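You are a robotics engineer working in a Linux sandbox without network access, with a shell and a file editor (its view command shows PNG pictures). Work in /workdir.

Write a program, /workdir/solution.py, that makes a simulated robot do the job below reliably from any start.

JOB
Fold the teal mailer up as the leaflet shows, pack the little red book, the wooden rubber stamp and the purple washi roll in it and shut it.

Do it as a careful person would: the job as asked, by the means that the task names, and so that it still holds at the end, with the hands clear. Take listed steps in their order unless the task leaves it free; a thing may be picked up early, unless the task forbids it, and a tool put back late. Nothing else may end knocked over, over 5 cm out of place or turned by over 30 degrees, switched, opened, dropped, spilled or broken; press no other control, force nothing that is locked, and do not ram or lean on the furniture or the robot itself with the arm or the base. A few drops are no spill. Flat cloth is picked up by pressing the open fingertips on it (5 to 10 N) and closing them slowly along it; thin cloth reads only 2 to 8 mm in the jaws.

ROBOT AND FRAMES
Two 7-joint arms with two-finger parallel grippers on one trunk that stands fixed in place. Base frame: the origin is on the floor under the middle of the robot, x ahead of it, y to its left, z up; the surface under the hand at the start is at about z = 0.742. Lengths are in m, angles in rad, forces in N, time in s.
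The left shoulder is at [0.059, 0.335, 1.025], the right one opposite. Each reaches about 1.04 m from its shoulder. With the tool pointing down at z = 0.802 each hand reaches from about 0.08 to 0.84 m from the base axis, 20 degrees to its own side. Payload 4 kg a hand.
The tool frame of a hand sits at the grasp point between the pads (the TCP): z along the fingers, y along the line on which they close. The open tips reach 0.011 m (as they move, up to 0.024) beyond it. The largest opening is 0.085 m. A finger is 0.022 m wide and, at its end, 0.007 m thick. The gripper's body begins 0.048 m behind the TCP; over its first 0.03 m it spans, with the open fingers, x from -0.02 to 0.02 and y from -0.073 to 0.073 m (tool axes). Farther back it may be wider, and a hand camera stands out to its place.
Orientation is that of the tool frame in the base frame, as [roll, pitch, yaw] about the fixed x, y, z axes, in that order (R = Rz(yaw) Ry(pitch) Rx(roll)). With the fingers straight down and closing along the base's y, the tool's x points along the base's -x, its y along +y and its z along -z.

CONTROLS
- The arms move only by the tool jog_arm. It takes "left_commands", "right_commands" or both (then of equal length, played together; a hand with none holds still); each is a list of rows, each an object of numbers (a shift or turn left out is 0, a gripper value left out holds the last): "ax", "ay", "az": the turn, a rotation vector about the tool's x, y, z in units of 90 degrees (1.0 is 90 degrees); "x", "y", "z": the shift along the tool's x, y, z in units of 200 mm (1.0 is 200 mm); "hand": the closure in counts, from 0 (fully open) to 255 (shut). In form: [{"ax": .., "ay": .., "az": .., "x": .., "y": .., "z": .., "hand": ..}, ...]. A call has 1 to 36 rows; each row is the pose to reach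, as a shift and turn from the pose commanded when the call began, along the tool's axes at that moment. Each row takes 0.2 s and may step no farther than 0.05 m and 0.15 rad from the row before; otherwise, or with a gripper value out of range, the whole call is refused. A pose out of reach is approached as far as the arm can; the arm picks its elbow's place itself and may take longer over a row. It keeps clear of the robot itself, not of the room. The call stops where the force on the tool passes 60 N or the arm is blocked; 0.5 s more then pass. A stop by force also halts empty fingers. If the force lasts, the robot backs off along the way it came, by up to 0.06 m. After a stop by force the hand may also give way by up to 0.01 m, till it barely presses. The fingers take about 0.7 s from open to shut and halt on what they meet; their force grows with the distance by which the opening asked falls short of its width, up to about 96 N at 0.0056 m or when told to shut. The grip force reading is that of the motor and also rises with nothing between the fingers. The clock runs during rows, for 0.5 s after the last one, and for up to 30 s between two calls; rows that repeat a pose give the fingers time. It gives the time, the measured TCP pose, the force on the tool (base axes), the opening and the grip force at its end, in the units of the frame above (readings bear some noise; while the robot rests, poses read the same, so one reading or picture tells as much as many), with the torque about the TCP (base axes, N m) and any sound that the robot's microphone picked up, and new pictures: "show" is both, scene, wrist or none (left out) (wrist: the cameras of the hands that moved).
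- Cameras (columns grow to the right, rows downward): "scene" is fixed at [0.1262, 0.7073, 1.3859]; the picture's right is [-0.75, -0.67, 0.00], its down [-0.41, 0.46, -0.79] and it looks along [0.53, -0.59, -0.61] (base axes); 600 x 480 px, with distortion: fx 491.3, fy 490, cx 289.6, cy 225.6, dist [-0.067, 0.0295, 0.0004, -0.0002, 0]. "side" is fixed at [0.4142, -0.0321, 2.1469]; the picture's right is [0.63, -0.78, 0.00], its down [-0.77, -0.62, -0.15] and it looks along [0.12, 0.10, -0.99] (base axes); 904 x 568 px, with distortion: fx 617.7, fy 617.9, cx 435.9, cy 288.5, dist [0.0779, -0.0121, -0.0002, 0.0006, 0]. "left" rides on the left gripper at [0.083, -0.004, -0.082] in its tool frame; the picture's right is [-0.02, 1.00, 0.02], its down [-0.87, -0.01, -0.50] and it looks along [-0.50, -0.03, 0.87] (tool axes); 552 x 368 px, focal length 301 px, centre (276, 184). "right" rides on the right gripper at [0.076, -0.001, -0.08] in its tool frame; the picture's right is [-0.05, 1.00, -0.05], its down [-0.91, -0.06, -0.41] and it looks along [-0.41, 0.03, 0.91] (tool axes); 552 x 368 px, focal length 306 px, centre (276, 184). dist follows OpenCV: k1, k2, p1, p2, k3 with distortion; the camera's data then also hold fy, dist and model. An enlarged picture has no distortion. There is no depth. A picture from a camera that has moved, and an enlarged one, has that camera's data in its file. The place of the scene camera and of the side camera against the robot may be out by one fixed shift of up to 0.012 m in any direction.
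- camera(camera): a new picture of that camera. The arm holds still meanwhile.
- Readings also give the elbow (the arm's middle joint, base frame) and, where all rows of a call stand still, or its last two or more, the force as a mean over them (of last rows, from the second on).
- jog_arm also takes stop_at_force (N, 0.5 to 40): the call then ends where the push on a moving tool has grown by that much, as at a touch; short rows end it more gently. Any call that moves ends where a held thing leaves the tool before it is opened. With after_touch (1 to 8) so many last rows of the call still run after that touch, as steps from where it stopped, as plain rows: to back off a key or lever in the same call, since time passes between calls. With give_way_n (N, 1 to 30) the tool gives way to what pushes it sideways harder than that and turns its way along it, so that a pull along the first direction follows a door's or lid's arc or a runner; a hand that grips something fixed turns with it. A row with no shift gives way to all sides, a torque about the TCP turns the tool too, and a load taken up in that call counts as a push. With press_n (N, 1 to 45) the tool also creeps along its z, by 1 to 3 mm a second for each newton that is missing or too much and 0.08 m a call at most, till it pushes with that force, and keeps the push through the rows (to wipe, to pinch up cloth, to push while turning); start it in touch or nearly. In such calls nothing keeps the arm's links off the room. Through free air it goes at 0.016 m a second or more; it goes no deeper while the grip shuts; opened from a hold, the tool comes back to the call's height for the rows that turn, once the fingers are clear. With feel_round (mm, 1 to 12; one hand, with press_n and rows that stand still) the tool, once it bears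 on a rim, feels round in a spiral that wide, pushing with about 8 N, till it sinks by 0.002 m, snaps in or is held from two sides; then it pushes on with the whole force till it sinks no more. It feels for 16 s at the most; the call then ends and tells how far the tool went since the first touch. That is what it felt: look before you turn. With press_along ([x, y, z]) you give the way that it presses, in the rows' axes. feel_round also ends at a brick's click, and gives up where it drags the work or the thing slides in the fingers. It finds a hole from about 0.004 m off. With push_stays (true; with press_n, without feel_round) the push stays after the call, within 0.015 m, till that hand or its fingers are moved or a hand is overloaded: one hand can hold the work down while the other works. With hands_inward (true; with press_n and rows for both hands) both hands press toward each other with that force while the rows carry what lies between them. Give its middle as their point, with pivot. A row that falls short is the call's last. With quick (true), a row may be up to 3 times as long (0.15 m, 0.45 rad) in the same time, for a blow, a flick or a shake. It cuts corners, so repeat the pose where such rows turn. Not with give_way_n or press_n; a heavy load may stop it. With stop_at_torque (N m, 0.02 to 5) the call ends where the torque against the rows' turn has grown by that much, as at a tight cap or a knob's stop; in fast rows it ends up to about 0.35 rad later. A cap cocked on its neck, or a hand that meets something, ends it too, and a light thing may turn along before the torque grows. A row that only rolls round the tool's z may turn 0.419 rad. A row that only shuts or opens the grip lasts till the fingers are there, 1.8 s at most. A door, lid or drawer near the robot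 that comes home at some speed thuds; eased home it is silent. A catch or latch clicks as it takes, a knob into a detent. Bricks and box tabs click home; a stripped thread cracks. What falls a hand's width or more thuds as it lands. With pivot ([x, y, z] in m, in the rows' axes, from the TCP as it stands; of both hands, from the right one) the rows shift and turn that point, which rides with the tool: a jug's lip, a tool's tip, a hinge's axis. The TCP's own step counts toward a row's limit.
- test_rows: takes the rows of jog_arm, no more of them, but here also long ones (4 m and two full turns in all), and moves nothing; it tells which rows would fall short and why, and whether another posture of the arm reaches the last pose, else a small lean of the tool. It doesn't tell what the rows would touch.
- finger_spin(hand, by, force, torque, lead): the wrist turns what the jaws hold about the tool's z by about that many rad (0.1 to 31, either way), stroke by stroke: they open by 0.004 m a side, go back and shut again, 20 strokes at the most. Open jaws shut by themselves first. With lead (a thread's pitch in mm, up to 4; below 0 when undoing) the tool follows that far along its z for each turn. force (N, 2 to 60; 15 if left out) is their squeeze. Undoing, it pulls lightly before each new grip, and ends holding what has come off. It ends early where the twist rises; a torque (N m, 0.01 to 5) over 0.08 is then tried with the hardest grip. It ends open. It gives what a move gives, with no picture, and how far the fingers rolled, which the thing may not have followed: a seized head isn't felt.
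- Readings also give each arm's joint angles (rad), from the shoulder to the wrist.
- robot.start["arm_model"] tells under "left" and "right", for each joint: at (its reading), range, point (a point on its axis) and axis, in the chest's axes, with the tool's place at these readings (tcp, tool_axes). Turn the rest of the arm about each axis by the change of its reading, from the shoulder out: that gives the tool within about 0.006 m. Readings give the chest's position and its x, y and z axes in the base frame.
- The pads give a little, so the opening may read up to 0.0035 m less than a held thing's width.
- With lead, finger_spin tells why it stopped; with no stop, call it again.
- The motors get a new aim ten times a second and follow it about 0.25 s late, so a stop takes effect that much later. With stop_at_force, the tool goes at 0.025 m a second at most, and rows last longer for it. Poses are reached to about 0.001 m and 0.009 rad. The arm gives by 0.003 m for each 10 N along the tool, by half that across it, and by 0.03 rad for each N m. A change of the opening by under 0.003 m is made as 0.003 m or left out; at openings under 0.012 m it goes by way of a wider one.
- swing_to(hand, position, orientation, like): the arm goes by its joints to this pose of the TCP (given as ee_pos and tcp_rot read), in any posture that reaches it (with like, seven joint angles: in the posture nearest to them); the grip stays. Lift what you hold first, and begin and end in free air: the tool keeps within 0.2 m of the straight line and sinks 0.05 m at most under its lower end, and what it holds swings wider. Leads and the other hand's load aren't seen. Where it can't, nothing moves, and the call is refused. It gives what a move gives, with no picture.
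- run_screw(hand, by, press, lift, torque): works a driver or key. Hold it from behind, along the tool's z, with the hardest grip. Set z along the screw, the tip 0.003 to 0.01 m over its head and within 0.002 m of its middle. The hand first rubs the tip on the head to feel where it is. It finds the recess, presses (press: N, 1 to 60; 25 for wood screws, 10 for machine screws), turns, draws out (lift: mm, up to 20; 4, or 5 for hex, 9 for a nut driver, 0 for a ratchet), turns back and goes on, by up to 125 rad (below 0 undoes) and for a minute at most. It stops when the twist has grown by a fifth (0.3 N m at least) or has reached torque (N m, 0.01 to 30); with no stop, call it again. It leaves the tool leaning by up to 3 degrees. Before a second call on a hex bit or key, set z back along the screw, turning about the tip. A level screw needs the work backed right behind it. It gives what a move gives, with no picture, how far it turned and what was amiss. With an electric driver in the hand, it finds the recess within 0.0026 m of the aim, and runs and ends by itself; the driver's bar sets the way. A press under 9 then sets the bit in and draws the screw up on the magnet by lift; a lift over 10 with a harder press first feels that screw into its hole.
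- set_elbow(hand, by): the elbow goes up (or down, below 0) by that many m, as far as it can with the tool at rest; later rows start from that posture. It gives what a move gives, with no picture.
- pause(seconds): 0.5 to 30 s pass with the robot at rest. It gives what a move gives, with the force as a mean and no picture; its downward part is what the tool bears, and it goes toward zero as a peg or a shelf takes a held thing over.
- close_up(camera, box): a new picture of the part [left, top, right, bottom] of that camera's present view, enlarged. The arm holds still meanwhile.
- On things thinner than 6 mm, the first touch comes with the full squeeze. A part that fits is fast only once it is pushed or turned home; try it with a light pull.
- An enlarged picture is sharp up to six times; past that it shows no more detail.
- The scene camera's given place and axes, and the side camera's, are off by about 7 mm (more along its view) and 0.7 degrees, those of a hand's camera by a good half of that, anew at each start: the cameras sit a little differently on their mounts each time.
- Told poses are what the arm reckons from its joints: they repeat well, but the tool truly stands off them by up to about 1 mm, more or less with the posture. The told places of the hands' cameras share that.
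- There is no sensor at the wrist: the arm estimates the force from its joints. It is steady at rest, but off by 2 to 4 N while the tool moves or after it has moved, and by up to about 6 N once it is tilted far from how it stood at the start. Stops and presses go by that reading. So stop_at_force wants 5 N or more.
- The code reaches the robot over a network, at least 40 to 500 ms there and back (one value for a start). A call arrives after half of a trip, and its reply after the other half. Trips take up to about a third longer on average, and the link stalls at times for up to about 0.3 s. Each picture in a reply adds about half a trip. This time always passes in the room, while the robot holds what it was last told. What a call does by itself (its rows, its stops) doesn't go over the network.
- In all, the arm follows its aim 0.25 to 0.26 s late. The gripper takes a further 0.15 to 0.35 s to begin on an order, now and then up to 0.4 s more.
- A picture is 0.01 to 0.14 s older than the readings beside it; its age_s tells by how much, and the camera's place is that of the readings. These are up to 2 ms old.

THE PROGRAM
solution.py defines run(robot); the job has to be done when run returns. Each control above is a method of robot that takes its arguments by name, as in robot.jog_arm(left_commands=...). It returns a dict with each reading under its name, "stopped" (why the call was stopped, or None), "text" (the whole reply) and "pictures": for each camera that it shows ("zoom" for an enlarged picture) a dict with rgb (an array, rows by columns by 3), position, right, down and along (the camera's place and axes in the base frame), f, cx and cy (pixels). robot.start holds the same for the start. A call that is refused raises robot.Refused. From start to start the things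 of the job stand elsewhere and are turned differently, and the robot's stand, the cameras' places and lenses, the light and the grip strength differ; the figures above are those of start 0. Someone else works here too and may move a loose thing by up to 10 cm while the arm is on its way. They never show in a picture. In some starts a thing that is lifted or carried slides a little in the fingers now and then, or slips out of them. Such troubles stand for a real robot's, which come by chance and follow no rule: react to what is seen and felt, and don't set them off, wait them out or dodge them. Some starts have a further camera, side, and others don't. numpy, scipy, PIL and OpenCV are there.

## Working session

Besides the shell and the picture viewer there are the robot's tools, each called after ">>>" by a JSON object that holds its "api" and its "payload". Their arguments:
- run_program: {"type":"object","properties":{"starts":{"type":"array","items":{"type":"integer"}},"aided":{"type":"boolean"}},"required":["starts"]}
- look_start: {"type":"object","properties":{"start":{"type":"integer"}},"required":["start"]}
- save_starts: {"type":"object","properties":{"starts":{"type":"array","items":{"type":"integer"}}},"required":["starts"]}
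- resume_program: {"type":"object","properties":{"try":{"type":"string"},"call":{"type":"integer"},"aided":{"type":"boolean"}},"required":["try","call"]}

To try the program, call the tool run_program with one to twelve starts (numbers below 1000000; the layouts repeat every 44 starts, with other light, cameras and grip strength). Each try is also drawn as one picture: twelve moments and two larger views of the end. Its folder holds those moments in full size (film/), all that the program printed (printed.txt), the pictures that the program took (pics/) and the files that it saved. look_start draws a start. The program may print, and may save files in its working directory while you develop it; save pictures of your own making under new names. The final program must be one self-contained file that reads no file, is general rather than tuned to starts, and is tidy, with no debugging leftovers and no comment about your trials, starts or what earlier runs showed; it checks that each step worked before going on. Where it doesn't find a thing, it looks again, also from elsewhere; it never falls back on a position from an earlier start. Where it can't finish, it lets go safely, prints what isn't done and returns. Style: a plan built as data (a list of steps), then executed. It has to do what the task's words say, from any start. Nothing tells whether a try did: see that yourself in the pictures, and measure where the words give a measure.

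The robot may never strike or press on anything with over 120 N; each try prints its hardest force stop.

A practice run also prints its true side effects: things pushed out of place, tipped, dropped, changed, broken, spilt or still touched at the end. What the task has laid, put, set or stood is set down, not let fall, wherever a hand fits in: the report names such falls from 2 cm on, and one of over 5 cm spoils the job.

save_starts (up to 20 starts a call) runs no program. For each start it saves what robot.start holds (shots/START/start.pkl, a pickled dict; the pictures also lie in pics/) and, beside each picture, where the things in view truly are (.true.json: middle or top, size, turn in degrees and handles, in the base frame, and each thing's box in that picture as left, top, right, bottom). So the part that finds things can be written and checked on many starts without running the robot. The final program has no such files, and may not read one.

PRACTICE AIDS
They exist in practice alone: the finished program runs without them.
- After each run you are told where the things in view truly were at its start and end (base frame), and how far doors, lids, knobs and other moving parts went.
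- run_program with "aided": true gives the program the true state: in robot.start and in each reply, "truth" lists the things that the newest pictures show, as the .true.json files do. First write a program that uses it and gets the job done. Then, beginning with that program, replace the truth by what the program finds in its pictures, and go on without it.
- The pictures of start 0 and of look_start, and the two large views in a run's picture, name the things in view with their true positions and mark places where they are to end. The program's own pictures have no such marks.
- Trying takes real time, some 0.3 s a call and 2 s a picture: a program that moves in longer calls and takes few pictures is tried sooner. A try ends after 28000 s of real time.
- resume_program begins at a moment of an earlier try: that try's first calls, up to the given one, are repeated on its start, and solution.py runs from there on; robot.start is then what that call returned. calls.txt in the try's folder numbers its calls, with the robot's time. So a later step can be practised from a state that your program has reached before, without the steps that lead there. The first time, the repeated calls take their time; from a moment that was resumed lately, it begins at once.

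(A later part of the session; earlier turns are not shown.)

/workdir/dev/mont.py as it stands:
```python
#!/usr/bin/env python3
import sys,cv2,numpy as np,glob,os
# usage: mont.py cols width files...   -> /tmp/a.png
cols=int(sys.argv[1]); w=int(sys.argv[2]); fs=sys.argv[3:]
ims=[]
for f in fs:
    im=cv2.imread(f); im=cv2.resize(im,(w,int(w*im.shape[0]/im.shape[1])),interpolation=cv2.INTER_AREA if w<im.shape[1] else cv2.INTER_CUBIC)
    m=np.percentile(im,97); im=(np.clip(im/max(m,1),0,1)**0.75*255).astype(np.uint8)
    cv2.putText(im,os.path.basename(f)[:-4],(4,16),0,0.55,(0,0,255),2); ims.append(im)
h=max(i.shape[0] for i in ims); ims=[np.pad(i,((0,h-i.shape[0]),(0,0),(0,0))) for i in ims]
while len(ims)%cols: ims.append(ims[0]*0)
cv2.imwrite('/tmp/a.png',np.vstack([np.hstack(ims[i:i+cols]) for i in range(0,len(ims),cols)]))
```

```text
truly, at the start (base frame, m): teal mailer middle [0.49, 0.216, 0.737], turned -94.0 degrees; little red book middle [0.613, -0.203, 0.75], turned 12.0 degrees; teal mailer inside top [0.494, 0.216, 0.739], turned -94.0 degrees; wooden rubber stamp middle [0.537, -0.206, 0.75], turned 94.0 degrees; purple washi roll middle [0.471, -0.174, 0.75], turned 130.0 degrees; order board middle [0.546, -0.199, 0.743], turned -91.0 degrees; teal mailer front wall middle [0.395, 0.223, 0.737], turned to 0.0 degrees (shut 90.0, open 0.0); teal mailer left outer wall middle [0.499, 0.351, 0.737], turned to -0.0 degrees (shut 90.0, open 0.0); teal mailer left front ear middle [0.404, 0.344, 0.737], turned to -0.0 degrees (shut 90.0, open 0.0); teal mailer back wall middle [0.585, 0.21, 0.737], turned to -0.0 degrees (shut 90.0, open 0.0); teal mailer left wall top middle [0.502, 0.391, 0.737], turned to 0.0 degrees (shut 90.0, open 0.0); teal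 mailer left back ear middle [0.592, 0.331, 0.737], turned to 0.0 degrees (shut 90.0, open 0.0); teal mailer right inner wall middle [0.475, 0.003, 0.737], turned to 0.0 degrees (shut 90.0, open 0.0); teal mailer left inner wall middle [0.505, 0.43, 0.737], turned to 0.0 degrees (shut 90.0, open 0.0); teal mailer right outer wall middle [0.481, 0.082, 0.737], turned to -0.0 degrees (shut 90.0, open 0.0); teal mailer right front ear middle [0.388, 0.102, 0.737], turned to -0.0 degrees (shut 90.0, open 0.0)
truly, at the end (base frame, m): teal mailer middle [0.494, 0.201, 0.737], turned -90.0 degrees; little red book middle [0.498, 0.254, 0.747], turned 178.0 degrees; teal mailer inside top [0.498, 0.201, 0.739], turned -90.0 degrees; wooden rubber stamp middle [0.475, 0.173, 0.747], turned 90.0 degrees; purple washi roll middle [0.523, 0.172, 0.747], turned 162.0 degrees; teal mailer left wall top middle [0.493, 0.296, 0.811], turned to 85.8 degrees (shut 90.0, open 0.0); teal mailer right wall top middle [0.494, 0.106, 0.811], turned to 87.6 degrees (shut 90.0, open 0.0); teal mailer left lid wing middle [0.495, 0.287, 0.781], turned to 92.2 degrees (shut 90.0, open 0.0); teal mailer lid middle [0.494, 0.201, 0.808], turned to 91.5 degrees (shut 90.0, open 0.0); teal mailer left front ear middle [0.461, 0.296, 0.773], turned to 89.8 degrees (shut 90.0, open 0.0); teal mailer right back ear middle [0.526, 0.106, 0.772], turned to 89.5 degrees (shut 90.0, open 0.0); teal mailer left inner wall middle [0.493, 0.292, 0.775], turned to 93.6 degrees (shut 90.0, open 0.0); teal mailer left outer wall middle [0.493, 0.299, 0.774], turned to 89.6 degrees (shut 90.0, open 0.0); teal mailer right outer wall middle [0.495, 0.102, 0.774], turned to 89.6 degrees (shut 90.0, open 0.0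); teal mailer right lid wing middle [0.496, 0.115, 0.781], turned to 92.9 degrees (shut 90.0, open 0.0); teal mailer left back ear middle [0.525, 0.296, 0.772], turned to 89.5 degrees (shut 90.0, open 0.0)
truly, parts that move: teal mailer front wall turns from 90 (shut) to 0 (open) degrees: 0 at the start, 0 to 161.5 on the way, 89.4 at the end; teal mailer left outer wall turns from 90 (shut) to 0 (open) degrees: -0 at the start, -0 to 90.3 on the way, 89.6 at the end; teal mailer left front ear turns from 90 (shut) to 0 (open) degrees: -0 at the start, -78.8 to 172 on the way, 89.8 at the end; teal mailer back wall turns from 90 (shut) to 0 (open) degrees: -0 at the start, -0 to 163 on the way, 90.8 at the end; teal mailer left wall top turns from 90 (shut) to 0 (open) degrees: 0 at the start, 0 to 97.9 on the way, 85.8 at the end; teal mailer left back ear turns from 90 (shut) to 0 (open) degrees: 0 at the start, -78.8 to 165.7 on the way, 89.5 at the end; teal mailer right inner wall turns from 90 (shut) to 0 (open) degrees: 0 at the start, 0 to 103.5 on the way, 91.8 at the end; teal mailer left inner wall turns from 90 (shut) to 0 (open) degrees: 0 at the start, 0 to 110 on the way, 93.6 at the end
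The mailer is folded, packed and shut.

start 454: the program ran to its end; ended at 709 s after 387 calls; force stops 0; side effects: none; picture: runs/060_start454/film.png
truly, at the start (base frame, m): teal mailer middle [0.502, 0.197, 0.75], turned -75.0 degrees; little red book middle [0.587, -0.234, 0.763], turned -137.0 degrees; teal mailer inside top [0.506, 0.198, 0.751], turned -75.0 degrees; wooden rubber stamp middle [0.43, -0.217, 0.763], turned -148.0 degrees; purple washi roll middle [0.5, -0.249, 0.763], turned -170.0 degrees; teal mailer front wall middle [0.41, 0.172, 0.75], turned to 0.0 degrees (shut 90.0, open 0.0); teal mailer back wall middle [0.594, 0.223, 0.75], turned to -0.0 degrees (shut 90.0, open 0.0); teal mailer left outer wall middle [0.467, 0.328, 0.75], turned to -0.0 degrees (shut 90.0, open 0.0); teal mailer left front ear middle [0.379, 0.29, 0.75], turned to -0.0 degrees (shut 90.0, open 0.0); teal mailer left back ear middle [0.561, 0.339, 0.75], turned to 0.0 degrees (shut 90.0, open 0.0); teal mailer left wall top middle [0.456, 0.366, 0.75], turned to 0.0 degrees (shut 90.0, open 0.0); teal mailer right outer wall middle [0.537, 0.067, 0.75], turned to -0.0 degrees (shut 90.0, open 0.0); teal mailer left inner wall middle [0.446, 0.404, 0.75], turned to 0.0 degrees (shut 90.0, open 0.0); teal mailer right front ear middle [0.443, 0.056, 0.75], turned to -0.0 degrees (shut 90.0, open 0.0); teal mailer right back ear middle [0.625, 0.105, 0.75], turned to 0.0 degrees (shut 90.0, open 0.0); teal mailer lid middle [0.685, 0.247, 0.75], turned to -0.0 degrees (shut 90.0, open 0.0)
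truly, at the end (base frame, m): teal mailer middle [0.501, 0.203, 0.75], turned -89.0 degrees; little red book middle [0.505, 0.252, 0.76], turned -2.0 degrees; teal mailer inside top [0.505, 0.203, 0.751], turned -89.0 degrees; wooden rubber stamp middle [0.477, 0.176, 0.76], turned -89.0 degrees; purple washi roll middle [0.529, 0.175, 0.76], turned -139.0 degrees; teal mailer left wall top middle [0.499, 0.298, 0.823], turned to 85.6 degrees (shut 90.0, open 0.0); teal mailer right wall top middle [0.503, 0.108, 0.823], turned to 86.5 degrees (shut 90.0, open 0.0); teal mailer left lid wing middle [0.501, 0.289, 0.793], turned to 92.4 degrees (shut 90.0, open 0.0); teal mailer left front ear middle [0.466, 0.298, 0.785], turned to 89.5 degrees (shut 90.0, open 0.0); teal mailer lid middle [0.501, 0.203, 0.82], turned to 91.5 degrees (shut 90.0, open 0.0); teal mailer right back ear middle [0.535, 0.109, 0.784], turned to 89.5 degrees (shut 90.0, open 0.0); teal mailer left inner wall middle [0.499, 0.294, 0.787], turned to 93.9 degrees (shut 90.0, open 0.0); teal mailer left outer wall middle [0.499, 0.302, 0.786], turned to 89.6 degrees (shut 90.0, open 0.0); teal mailer right outer wall middle [0.503, 0.105, 0.786], turned to 89.6 degrees (shut 90.0, open 0.0); teal mailer right lid wing middle [0.504, 0.118, 0.793], turned to 94.3 degrees (shut 90.0, open 0.0); teal mailer right inner wall middle [0.503, 0.112, 0.787], turned to 92.9 degrees (shut 90.0, open 0.0)
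truly, parts that move: teal mailer front wall turns from 90 (shut) to 0 (open) degrees: 0 at the start, 0 to 161.6 on the way, 89.4 at the end; teal mailer back wall turns from 90 (shut) to 0 (open) degrees: -0 at the start, -0 to 163.2 on the way, 90.8 at the end; teal mailer left outer wall turns from 90 (shut) to 0 (open) degrees: -0 at the start, -0 to 90.4 on the way, 89.6 at the end; teal mailer left front ear turns from 90 (shut) to 0 (open) degrees: -0 at the start, -78.9 to 172 on the way, 89.5 at the end; teal mailer left back ear turns from 90 (shut) to 0 (open) degrees: 0 at the start, -78.8 to 163.1 on the way, 89.5 at the end; teal mailer left wall top turns from 90 (shut) to 0 (open) degrees: 0 at the start, 0 to 99.1 on the way, 85.6 at the end; teal mailer right outer wall turns from 90 (shut) to 0 (open) degrees: -0 at the start, -0 to 90.4 on the way, 89.6 at the end; teal mailer left inner wall turns from 90 (shut) to 0 (open) degrees: 0 at the start, 0 to 109.1 on the way, 93.9 at the end
The mailer is folded, packed and shut.

start 474: the program ran to its end; ended at 735 s after 386 calls; force stops 0; side effects: none; picture: runs/060_start474/film.png
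truly, at the start (base frame, m): teal mailer middle [0.469, 0.221, 0.75], turned -127.0 degrees; little red book middle [0.473, -0.264, 0.762], turned 17.0 degrees; teal mailer inside top [0.472, 0.218, 0.751], turned -127.0 degrees; wooden rubber stamp middle [0.384, -0.26, 0.763], turned 79.0 degrees; purple washi roll middle [0.304, -0.265, 0.762], turned 114.0 degrees; order board middle [0.404, -0.259, 0.756], turned -96.0 degrees; teal mailer back wall middle [0.545, 0.163, 0.75], turned to -0.0 degrees (shut 90.0, open 0.0); teal mailer front wall middle [0.392, 0.278, 0.75], turned to 0.0 degrees (shut 90.0, open 0.0); teal mailer left outer wall middle [0.55, 0.329, 0.75], turned to -0.0 degrees (shut 90.0, open 0.0); teal mailer left back ear middle [0.617, 0.261, 0.75], turned to 0.0 degrees (shut 90.0, open 0.0); teal mailer left front ear middle [0.466, 0.374, 0.75], turned to -0.0 degrees (shut 90.0, open 0.0); teal mailer left wall top middle [0.573, 0.361, 0.75], turned to 0.0 degrees (shut 90.0, open 0.0); teal mailer right outer wall middle [0.388, 0.112, 0.75], turned to -0.0 degrees (shut 90.0, open 0.0); teal mailer right back ear middle [0.471, 0.067, 0.75], turned to 0.0 degrees (shut 90.0, open 0.0); teal mailer lid middle [0.62, 0.107, 0.75], turned to -0.0 degrees (shut 90.0, open 0.0); teal mailer right front ear middle [0.321, 0.18, 0.75], turned to -0.0 degrees (shut 90.0, open 0.0)
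truly, at the end (base frame, m): teal mailer middle [0.51, 0.201, 0.75], turned -90.0 degrees; little red book middle [0.511, 0.25, 0.759], turned 178.0 degrees; teal mailer inside top [0.514, 0.201, 0.751], turned -90.0 degrees; wooden rubber stamp middle [0.481, 0.173, 0.76], turned 90.0 degrees; purple washi roll middle [0.534, 0.17, 0.759], turned -36.0 degrees; teal mailer left wall top middle [0.51, 0.296, 0.823], turned to 88.8 degrees (shut 90.0, open 0.0); teal mailer right wall top middle [0.51, 0.106, 0.823], turned to 87.4 degrees (shut 90.0, open 0.0); teal mailer left lid wing middle [0.512, 0.286, 0.793], turned to 92.8 degrees (shut 90.0, open 0.0); teal mailer lid middle [0.51, 0.201, 0.82], turned to 91.5 degrees (shut 90.0, open 0.0); teal mailer left front ear middle [0.477, 0.296, 0.785], turned to 89.5 degrees (shut 90.0, open 0.0); teal mailer left inner wall middle [0.51, 0.292, 0.787], turned to 90.7 degrees (shut 90.0, open 0.0); teal mailer left outer wall middle [0.51, 0.299, 0.787], turned to 89.6 degrees (shut 90.0, open 0.0); teal mailer right outer wall middle [0.51, 0.102, 0.787], turned to 89.6 degrees (shut 90.0, open 0.0); teal mailer right lid wing middle [0.512, 0.115, 0.793], turned to 93.1 degrees (shut 90.0, open 0.0); teal mailer right inner wall middle [0.51, 0.109, 0.787], turned to 92.0 degrees (shut 90.0, open 0.0); teal mailer left back ear middle [0.542, 0.296, 0.785], turned to 89.5 degrees (shut 90.0, open 0.0)
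truly, parts that move: teal mailer back wall turns from 90 (shut) to 0 (open) degrees: -0 at the start, -0 to 163.2 on the way, 90.8 at the end; teal mailer front wall turns from 90 (shut) to 0 (open) degrees: 0 at the start, 0 to 161.6 on the way, 89.4 at the end; teal mailer left outer wall turns from 90 (shut) to 0 (open) degrees: -0 at the start, -0 to 90.4 on the way, 89.6 at the end; teal mailer left back ear turns from 90 (shut) to 0 (open) degrees: 0 at the start, -78.8 to 167.2 on the way, 89.5 at the end; teal mailer left front ear turns from 90 (shut) to 0 (open) degrees: -0 at the start, -78.9 to 170.4 on the way, 89.5 at the end; teal mailer left wall top turns from 90 (shut) to 0 (open) degrees: 0 at the start, 0 to 99.1 on the way, 88.8 at the end; teal mailer right outer wall turns from 90 (shut) to 0 (open) degrees: -0 at the start, -0 to 90.4 on the way, 89.6 at the end; teal mailer right back ear turns from 90 (shut) to 0 (open) degrees: 0 at the start, -78.8 to 163.8 on the way, 89.5 at the end
The mailer is folded, packed and shut.

start 477: the program ran to its end; ended at 756 s after 391 calls; force stops 0; side effects: none; picture: runs/060_start477/film.png
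truly, at the start (base frame, m): teal mailer middle [0.389, 0.376, 0.738], turned -75.0 degrees; little red book middle [0.59, -0.016, 0.75], turned 92.0 degrees; teal mailer inside top [0.393, 0.377, 0.739], turned -75.0 degrees; wooden rubber stamp middle [0.494, -0.039, 0.751], turned -95.0 degrees; purple washi roll middle [0.414, -0.028, 0.75], turned -152.0 degrees; teal mailer left lid wing middle [0.543, 0.534, 0.738], turned to 0.0 degrees (shut 90.0, open 0.0); teal mailer left back ear middle [0.449, 0.517, 0.738], turned to 0.0 degrees (shut 90.0, open 0.0); teal mailer lid middle [0.572, 0.424, 0.738], turned to -0.0 degrees (shut 90.0, open 0.0); teal mailer back wall middle [0.481, 0.4, 0.738], turned to -0.0 degrees (shut 90.0, open 0.0); teal mailer left outer wall middle [0.355, 0.506, 0.738], turned to -0.0 degrees (shut 90.0, open 0.0); teal mailer left wall top middle [0.344, 0.545, 0.738], turned to 0.0 degrees (shut 90.0, open 0.0); teal mailer left inner wall middle [0.335, 0.583, 0.738], turned to 0.0 degrees (shut 90.0, open 0.0); teal mailer tuck flap middle [0.659, 0.447, 0.738], turned to -0.0 degrees (shut 90.0, open 0.0); order board middle [0.502, -0.025, 0.743], turned -80.0 degrees; teal mailer right lid wing middle [0.601, 0.313, 0.738], turned to 0.0 degrees (shut 90.0, open 0.0); teal mailer left front ear middle [0.267, 0.469, 0.738], turned to -0.0 degrees (shut 90.0, open 0.0)
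truly, at the end (base frame, m): teal mailer middle [0.433, 0.265, 0.738], turned -90.0 degrees; little red book middle [0.432, 0.312, 0.747], turned -1.0 degrees; teal mailer inside top [0.437, 0.265, 0.739], turned -90.0 degrees; wooden rubber stamp middle [0.406, 0.239, 0.748], turned -89.0 degrees; purple washi roll middle [0.458, 0.238, 0.747], turned -123.0 degrees; teal mailer left wall top middle [0.433, 0.361, 0.811], turned to 92.4 degrees (shut 90.0, open 0.0); teal mailer right wall top middle [0.433, 0.17, 0.811], turned to 86.0 degrees (shut 90.0, open 0.0); teal mailer left lid wing middle [0.434, 0.351, 0.781], turned to 93.4 degrees (shut 90.0, open 0.0); teal mailer lid middle [0.433, 0.265, 0.808], turned to 91.4 degrees (shut 90.0, open 0.0); teal mailer left front ear middle [0.4, 0.36, 0.773], turned to 89.5 degrees (shut 90.0, open 0.0); teal mailer right back ear middle [0.465, 0.17, 0.772], turned to 89.5 degrees (shut 90.0, open 0.0); teal mailer left outer wall middle [0.433, 0.364, 0.774], turned to 89.6 degrees (shut 90.0, open 0.0); teal mailer left inner wall middle [0.433, 0.357, 0.774], turned to 87.0 degrees (shut 90.0, open 0.0); order board middle [0.503, -0.021, 0.743], turned -82.0 degrees; teal mailer right outer wall middle [0.433, 0.167, 0.774], turned to 89.6 degrees (shut 90.0, open 0.0); teal mailer left back ear middle [0.465, 0.36, 0.772], turned to 89.5 degrees (shut 90.0, open 0.0)
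truly, parts that move: teal mailer left lid wing turns from 90 (shut) to 0 (open) degrees: 0 at the start, 0 to 159.5 on the way, 93.4 at the end; teal mailer left back ear turns from 90 (shut) to 0 (open) degrees: 0 at the start, -78.8 to 166.1 on the way, 89.5 at the end; teal mailer lid turns from 90 (shut) to 0 (open) degrees: -0 at the start, -26 to 91.5 on the way, 91.4 at the end; teal mailer back wall turns from 90 (shut) to 0 (open) degrees: -0 at the start, -0 to 162.9 on the way, 90.9 at the end; teal mailer left outer wall turns from 90 (shut) to 0 (open) degrees: -0 at the start, -0 to 90.4 on the way, 89.6 at the end; teal mailer left wall top turns from 90 (shut) to 0 (open) degrees: 0 at the start, 0 to 99.1 on the way, 92.4 at the end; teal mailer left inner wall turns from 90 (shut) to 0 (open) degrees: 0 at the start, 0 to 100.6 on the way, 87 at the end; teal mailer tuck flap turns from 90 (shut) to 0 (open) degrees: -0 at the start, -0.7 to 120.9 on the way, 88.2 at the end
The mailer is folded, packed and shut.
```

View /workdir/runs/060_start445/film.png

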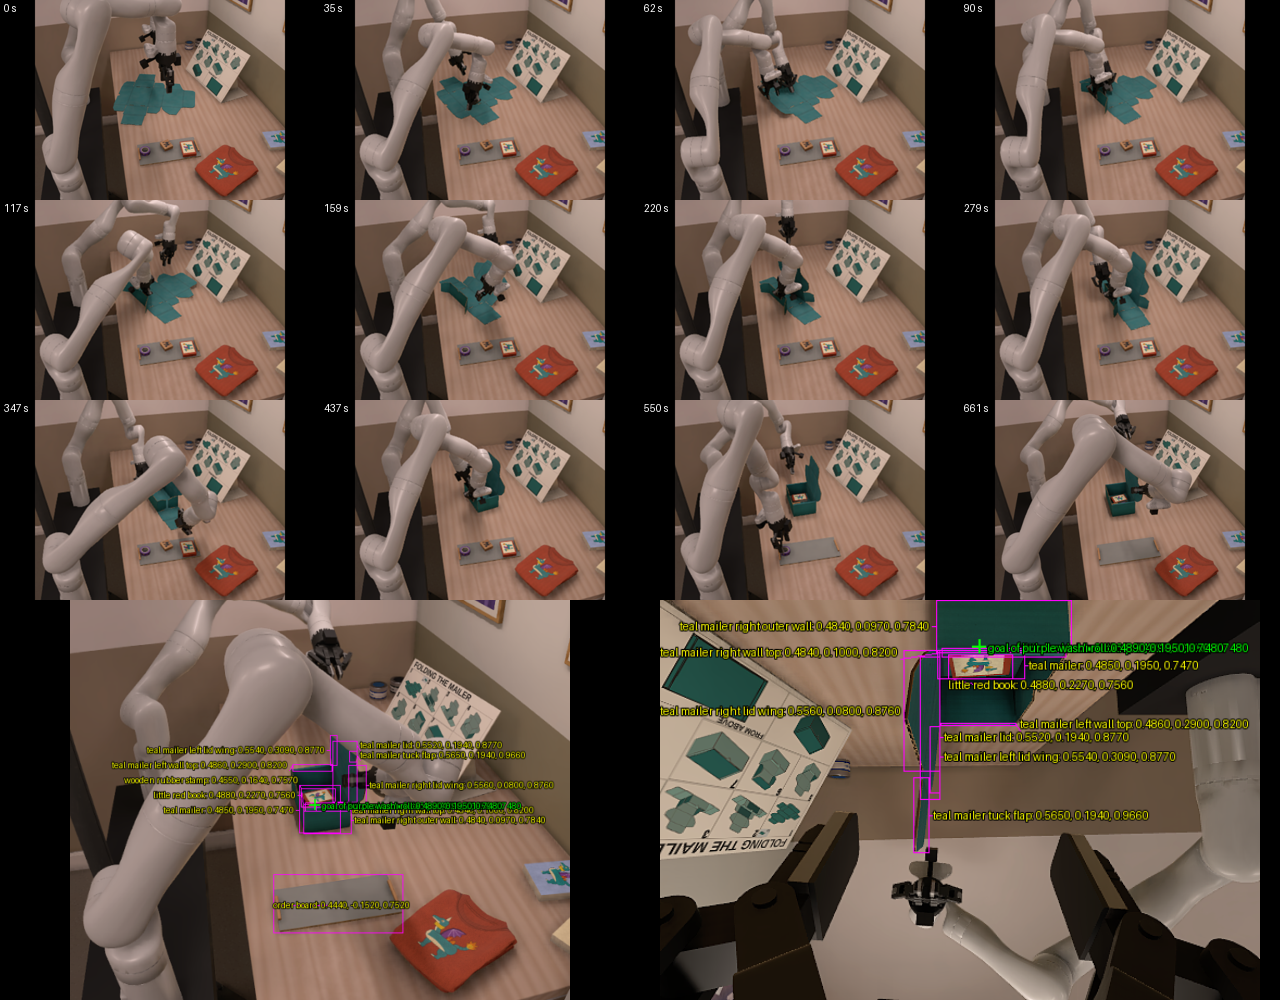

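```bash
cd /workdir; awk '$1>=275' runs/060_start445/calls.txt | awk '{printf "%s:%s:%s ",$1,$2,substr($4,1,3)}'; echo; ls runs/060_start445/pics/*.png | tail -34 | xargs -n1 basename | tr '\n' ' '
```

```text
275:530.9:jog 276:531.1:clo 277:531.4:cam 278:531.7:cam 279:532.3:cam 280:534.0:jog 281:536.3:jog 282:538.4:jog 283:539.7:jog 284:541.2:jog 285:541.4:cam 286:543.5:jog 287:544.8:jog 288:546.3:jog 289:548.2:jog 290:548.4:cam 291:550.0:jog 292:550.2:cam 293:551.7:jog 294:553.4:jog 295:560.3:jog 296:562.8:jog 297:563.0:cam 298:564.2:jog 299:567.0:jog 300:570.2:jog 301:570.4:clo 302:570.7:cam 303:571.0:cam 304:571.6:cam 305:573.5:jog 306:575.8:jog 307:578.1:jog 308:579.4:jog 309:581.1:jog 310:581.3:cam 311:584.2:jog 312:587.5:jog 313:587.7:clo 314:588.0:cam 315:588.3:cam 316:593.3:jog 317:593.5:clo 318:593.8:cam 319:594.1:cam 320:602.9:jog 321:604.2:jog 322:604.4:clo 323:604.7:cam 324:605.0:cam 325:613.3:jog 326:617.8:jog 327:621.1:jog 328:621.3:clo 329:621.6:cam 330:621.9:cam 331:630.5:jog 332:635.4:jog 333:638.7:jog 334:638.9:clo 335:639.2:cam 336:639.5:cam 337:640.3:clo 338:640.6:cam 339:640.9:cam 340:644.4:jog 341:645.9:jog 342:651.4:jog 343:653.7:jog 344:655.1:jog 345:660.6:jog 
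304_right.png 306_right.png 312_right.png 316_zoom.png 317_left.png 318_right.png 319_right.png 325_right.png 330_right.png 333_right.png 338_right.png 342_zoom.png 343_left.png 344_right.png 345_right.png 352_right.png 355_zoom.png 356_left.png 357_right.png 359_zoom.png 360_left.png 361_right.png 364_zoom.png 365_left.png 366_right.png 371_zoom.png 372_left.png 373_right.png 377_zoom.png 378_left.png 379_right.png 380_zoom.png 381_left.png 382_right.png 
```

```bash
cd /workdir && P=runs/060_start445/pics; dev/mont.py 3 500 $P/355_zoom.png $P/356_left.png $P/357_right.png $P/359_zoom.png $P/360_left.png $P/361_right.png $P/364_zoom.png $P/365_left.png $P/366_right.png $P/371_zoom.png $P/372_left.png $P/373_right.png
```

```text
(no output)
```

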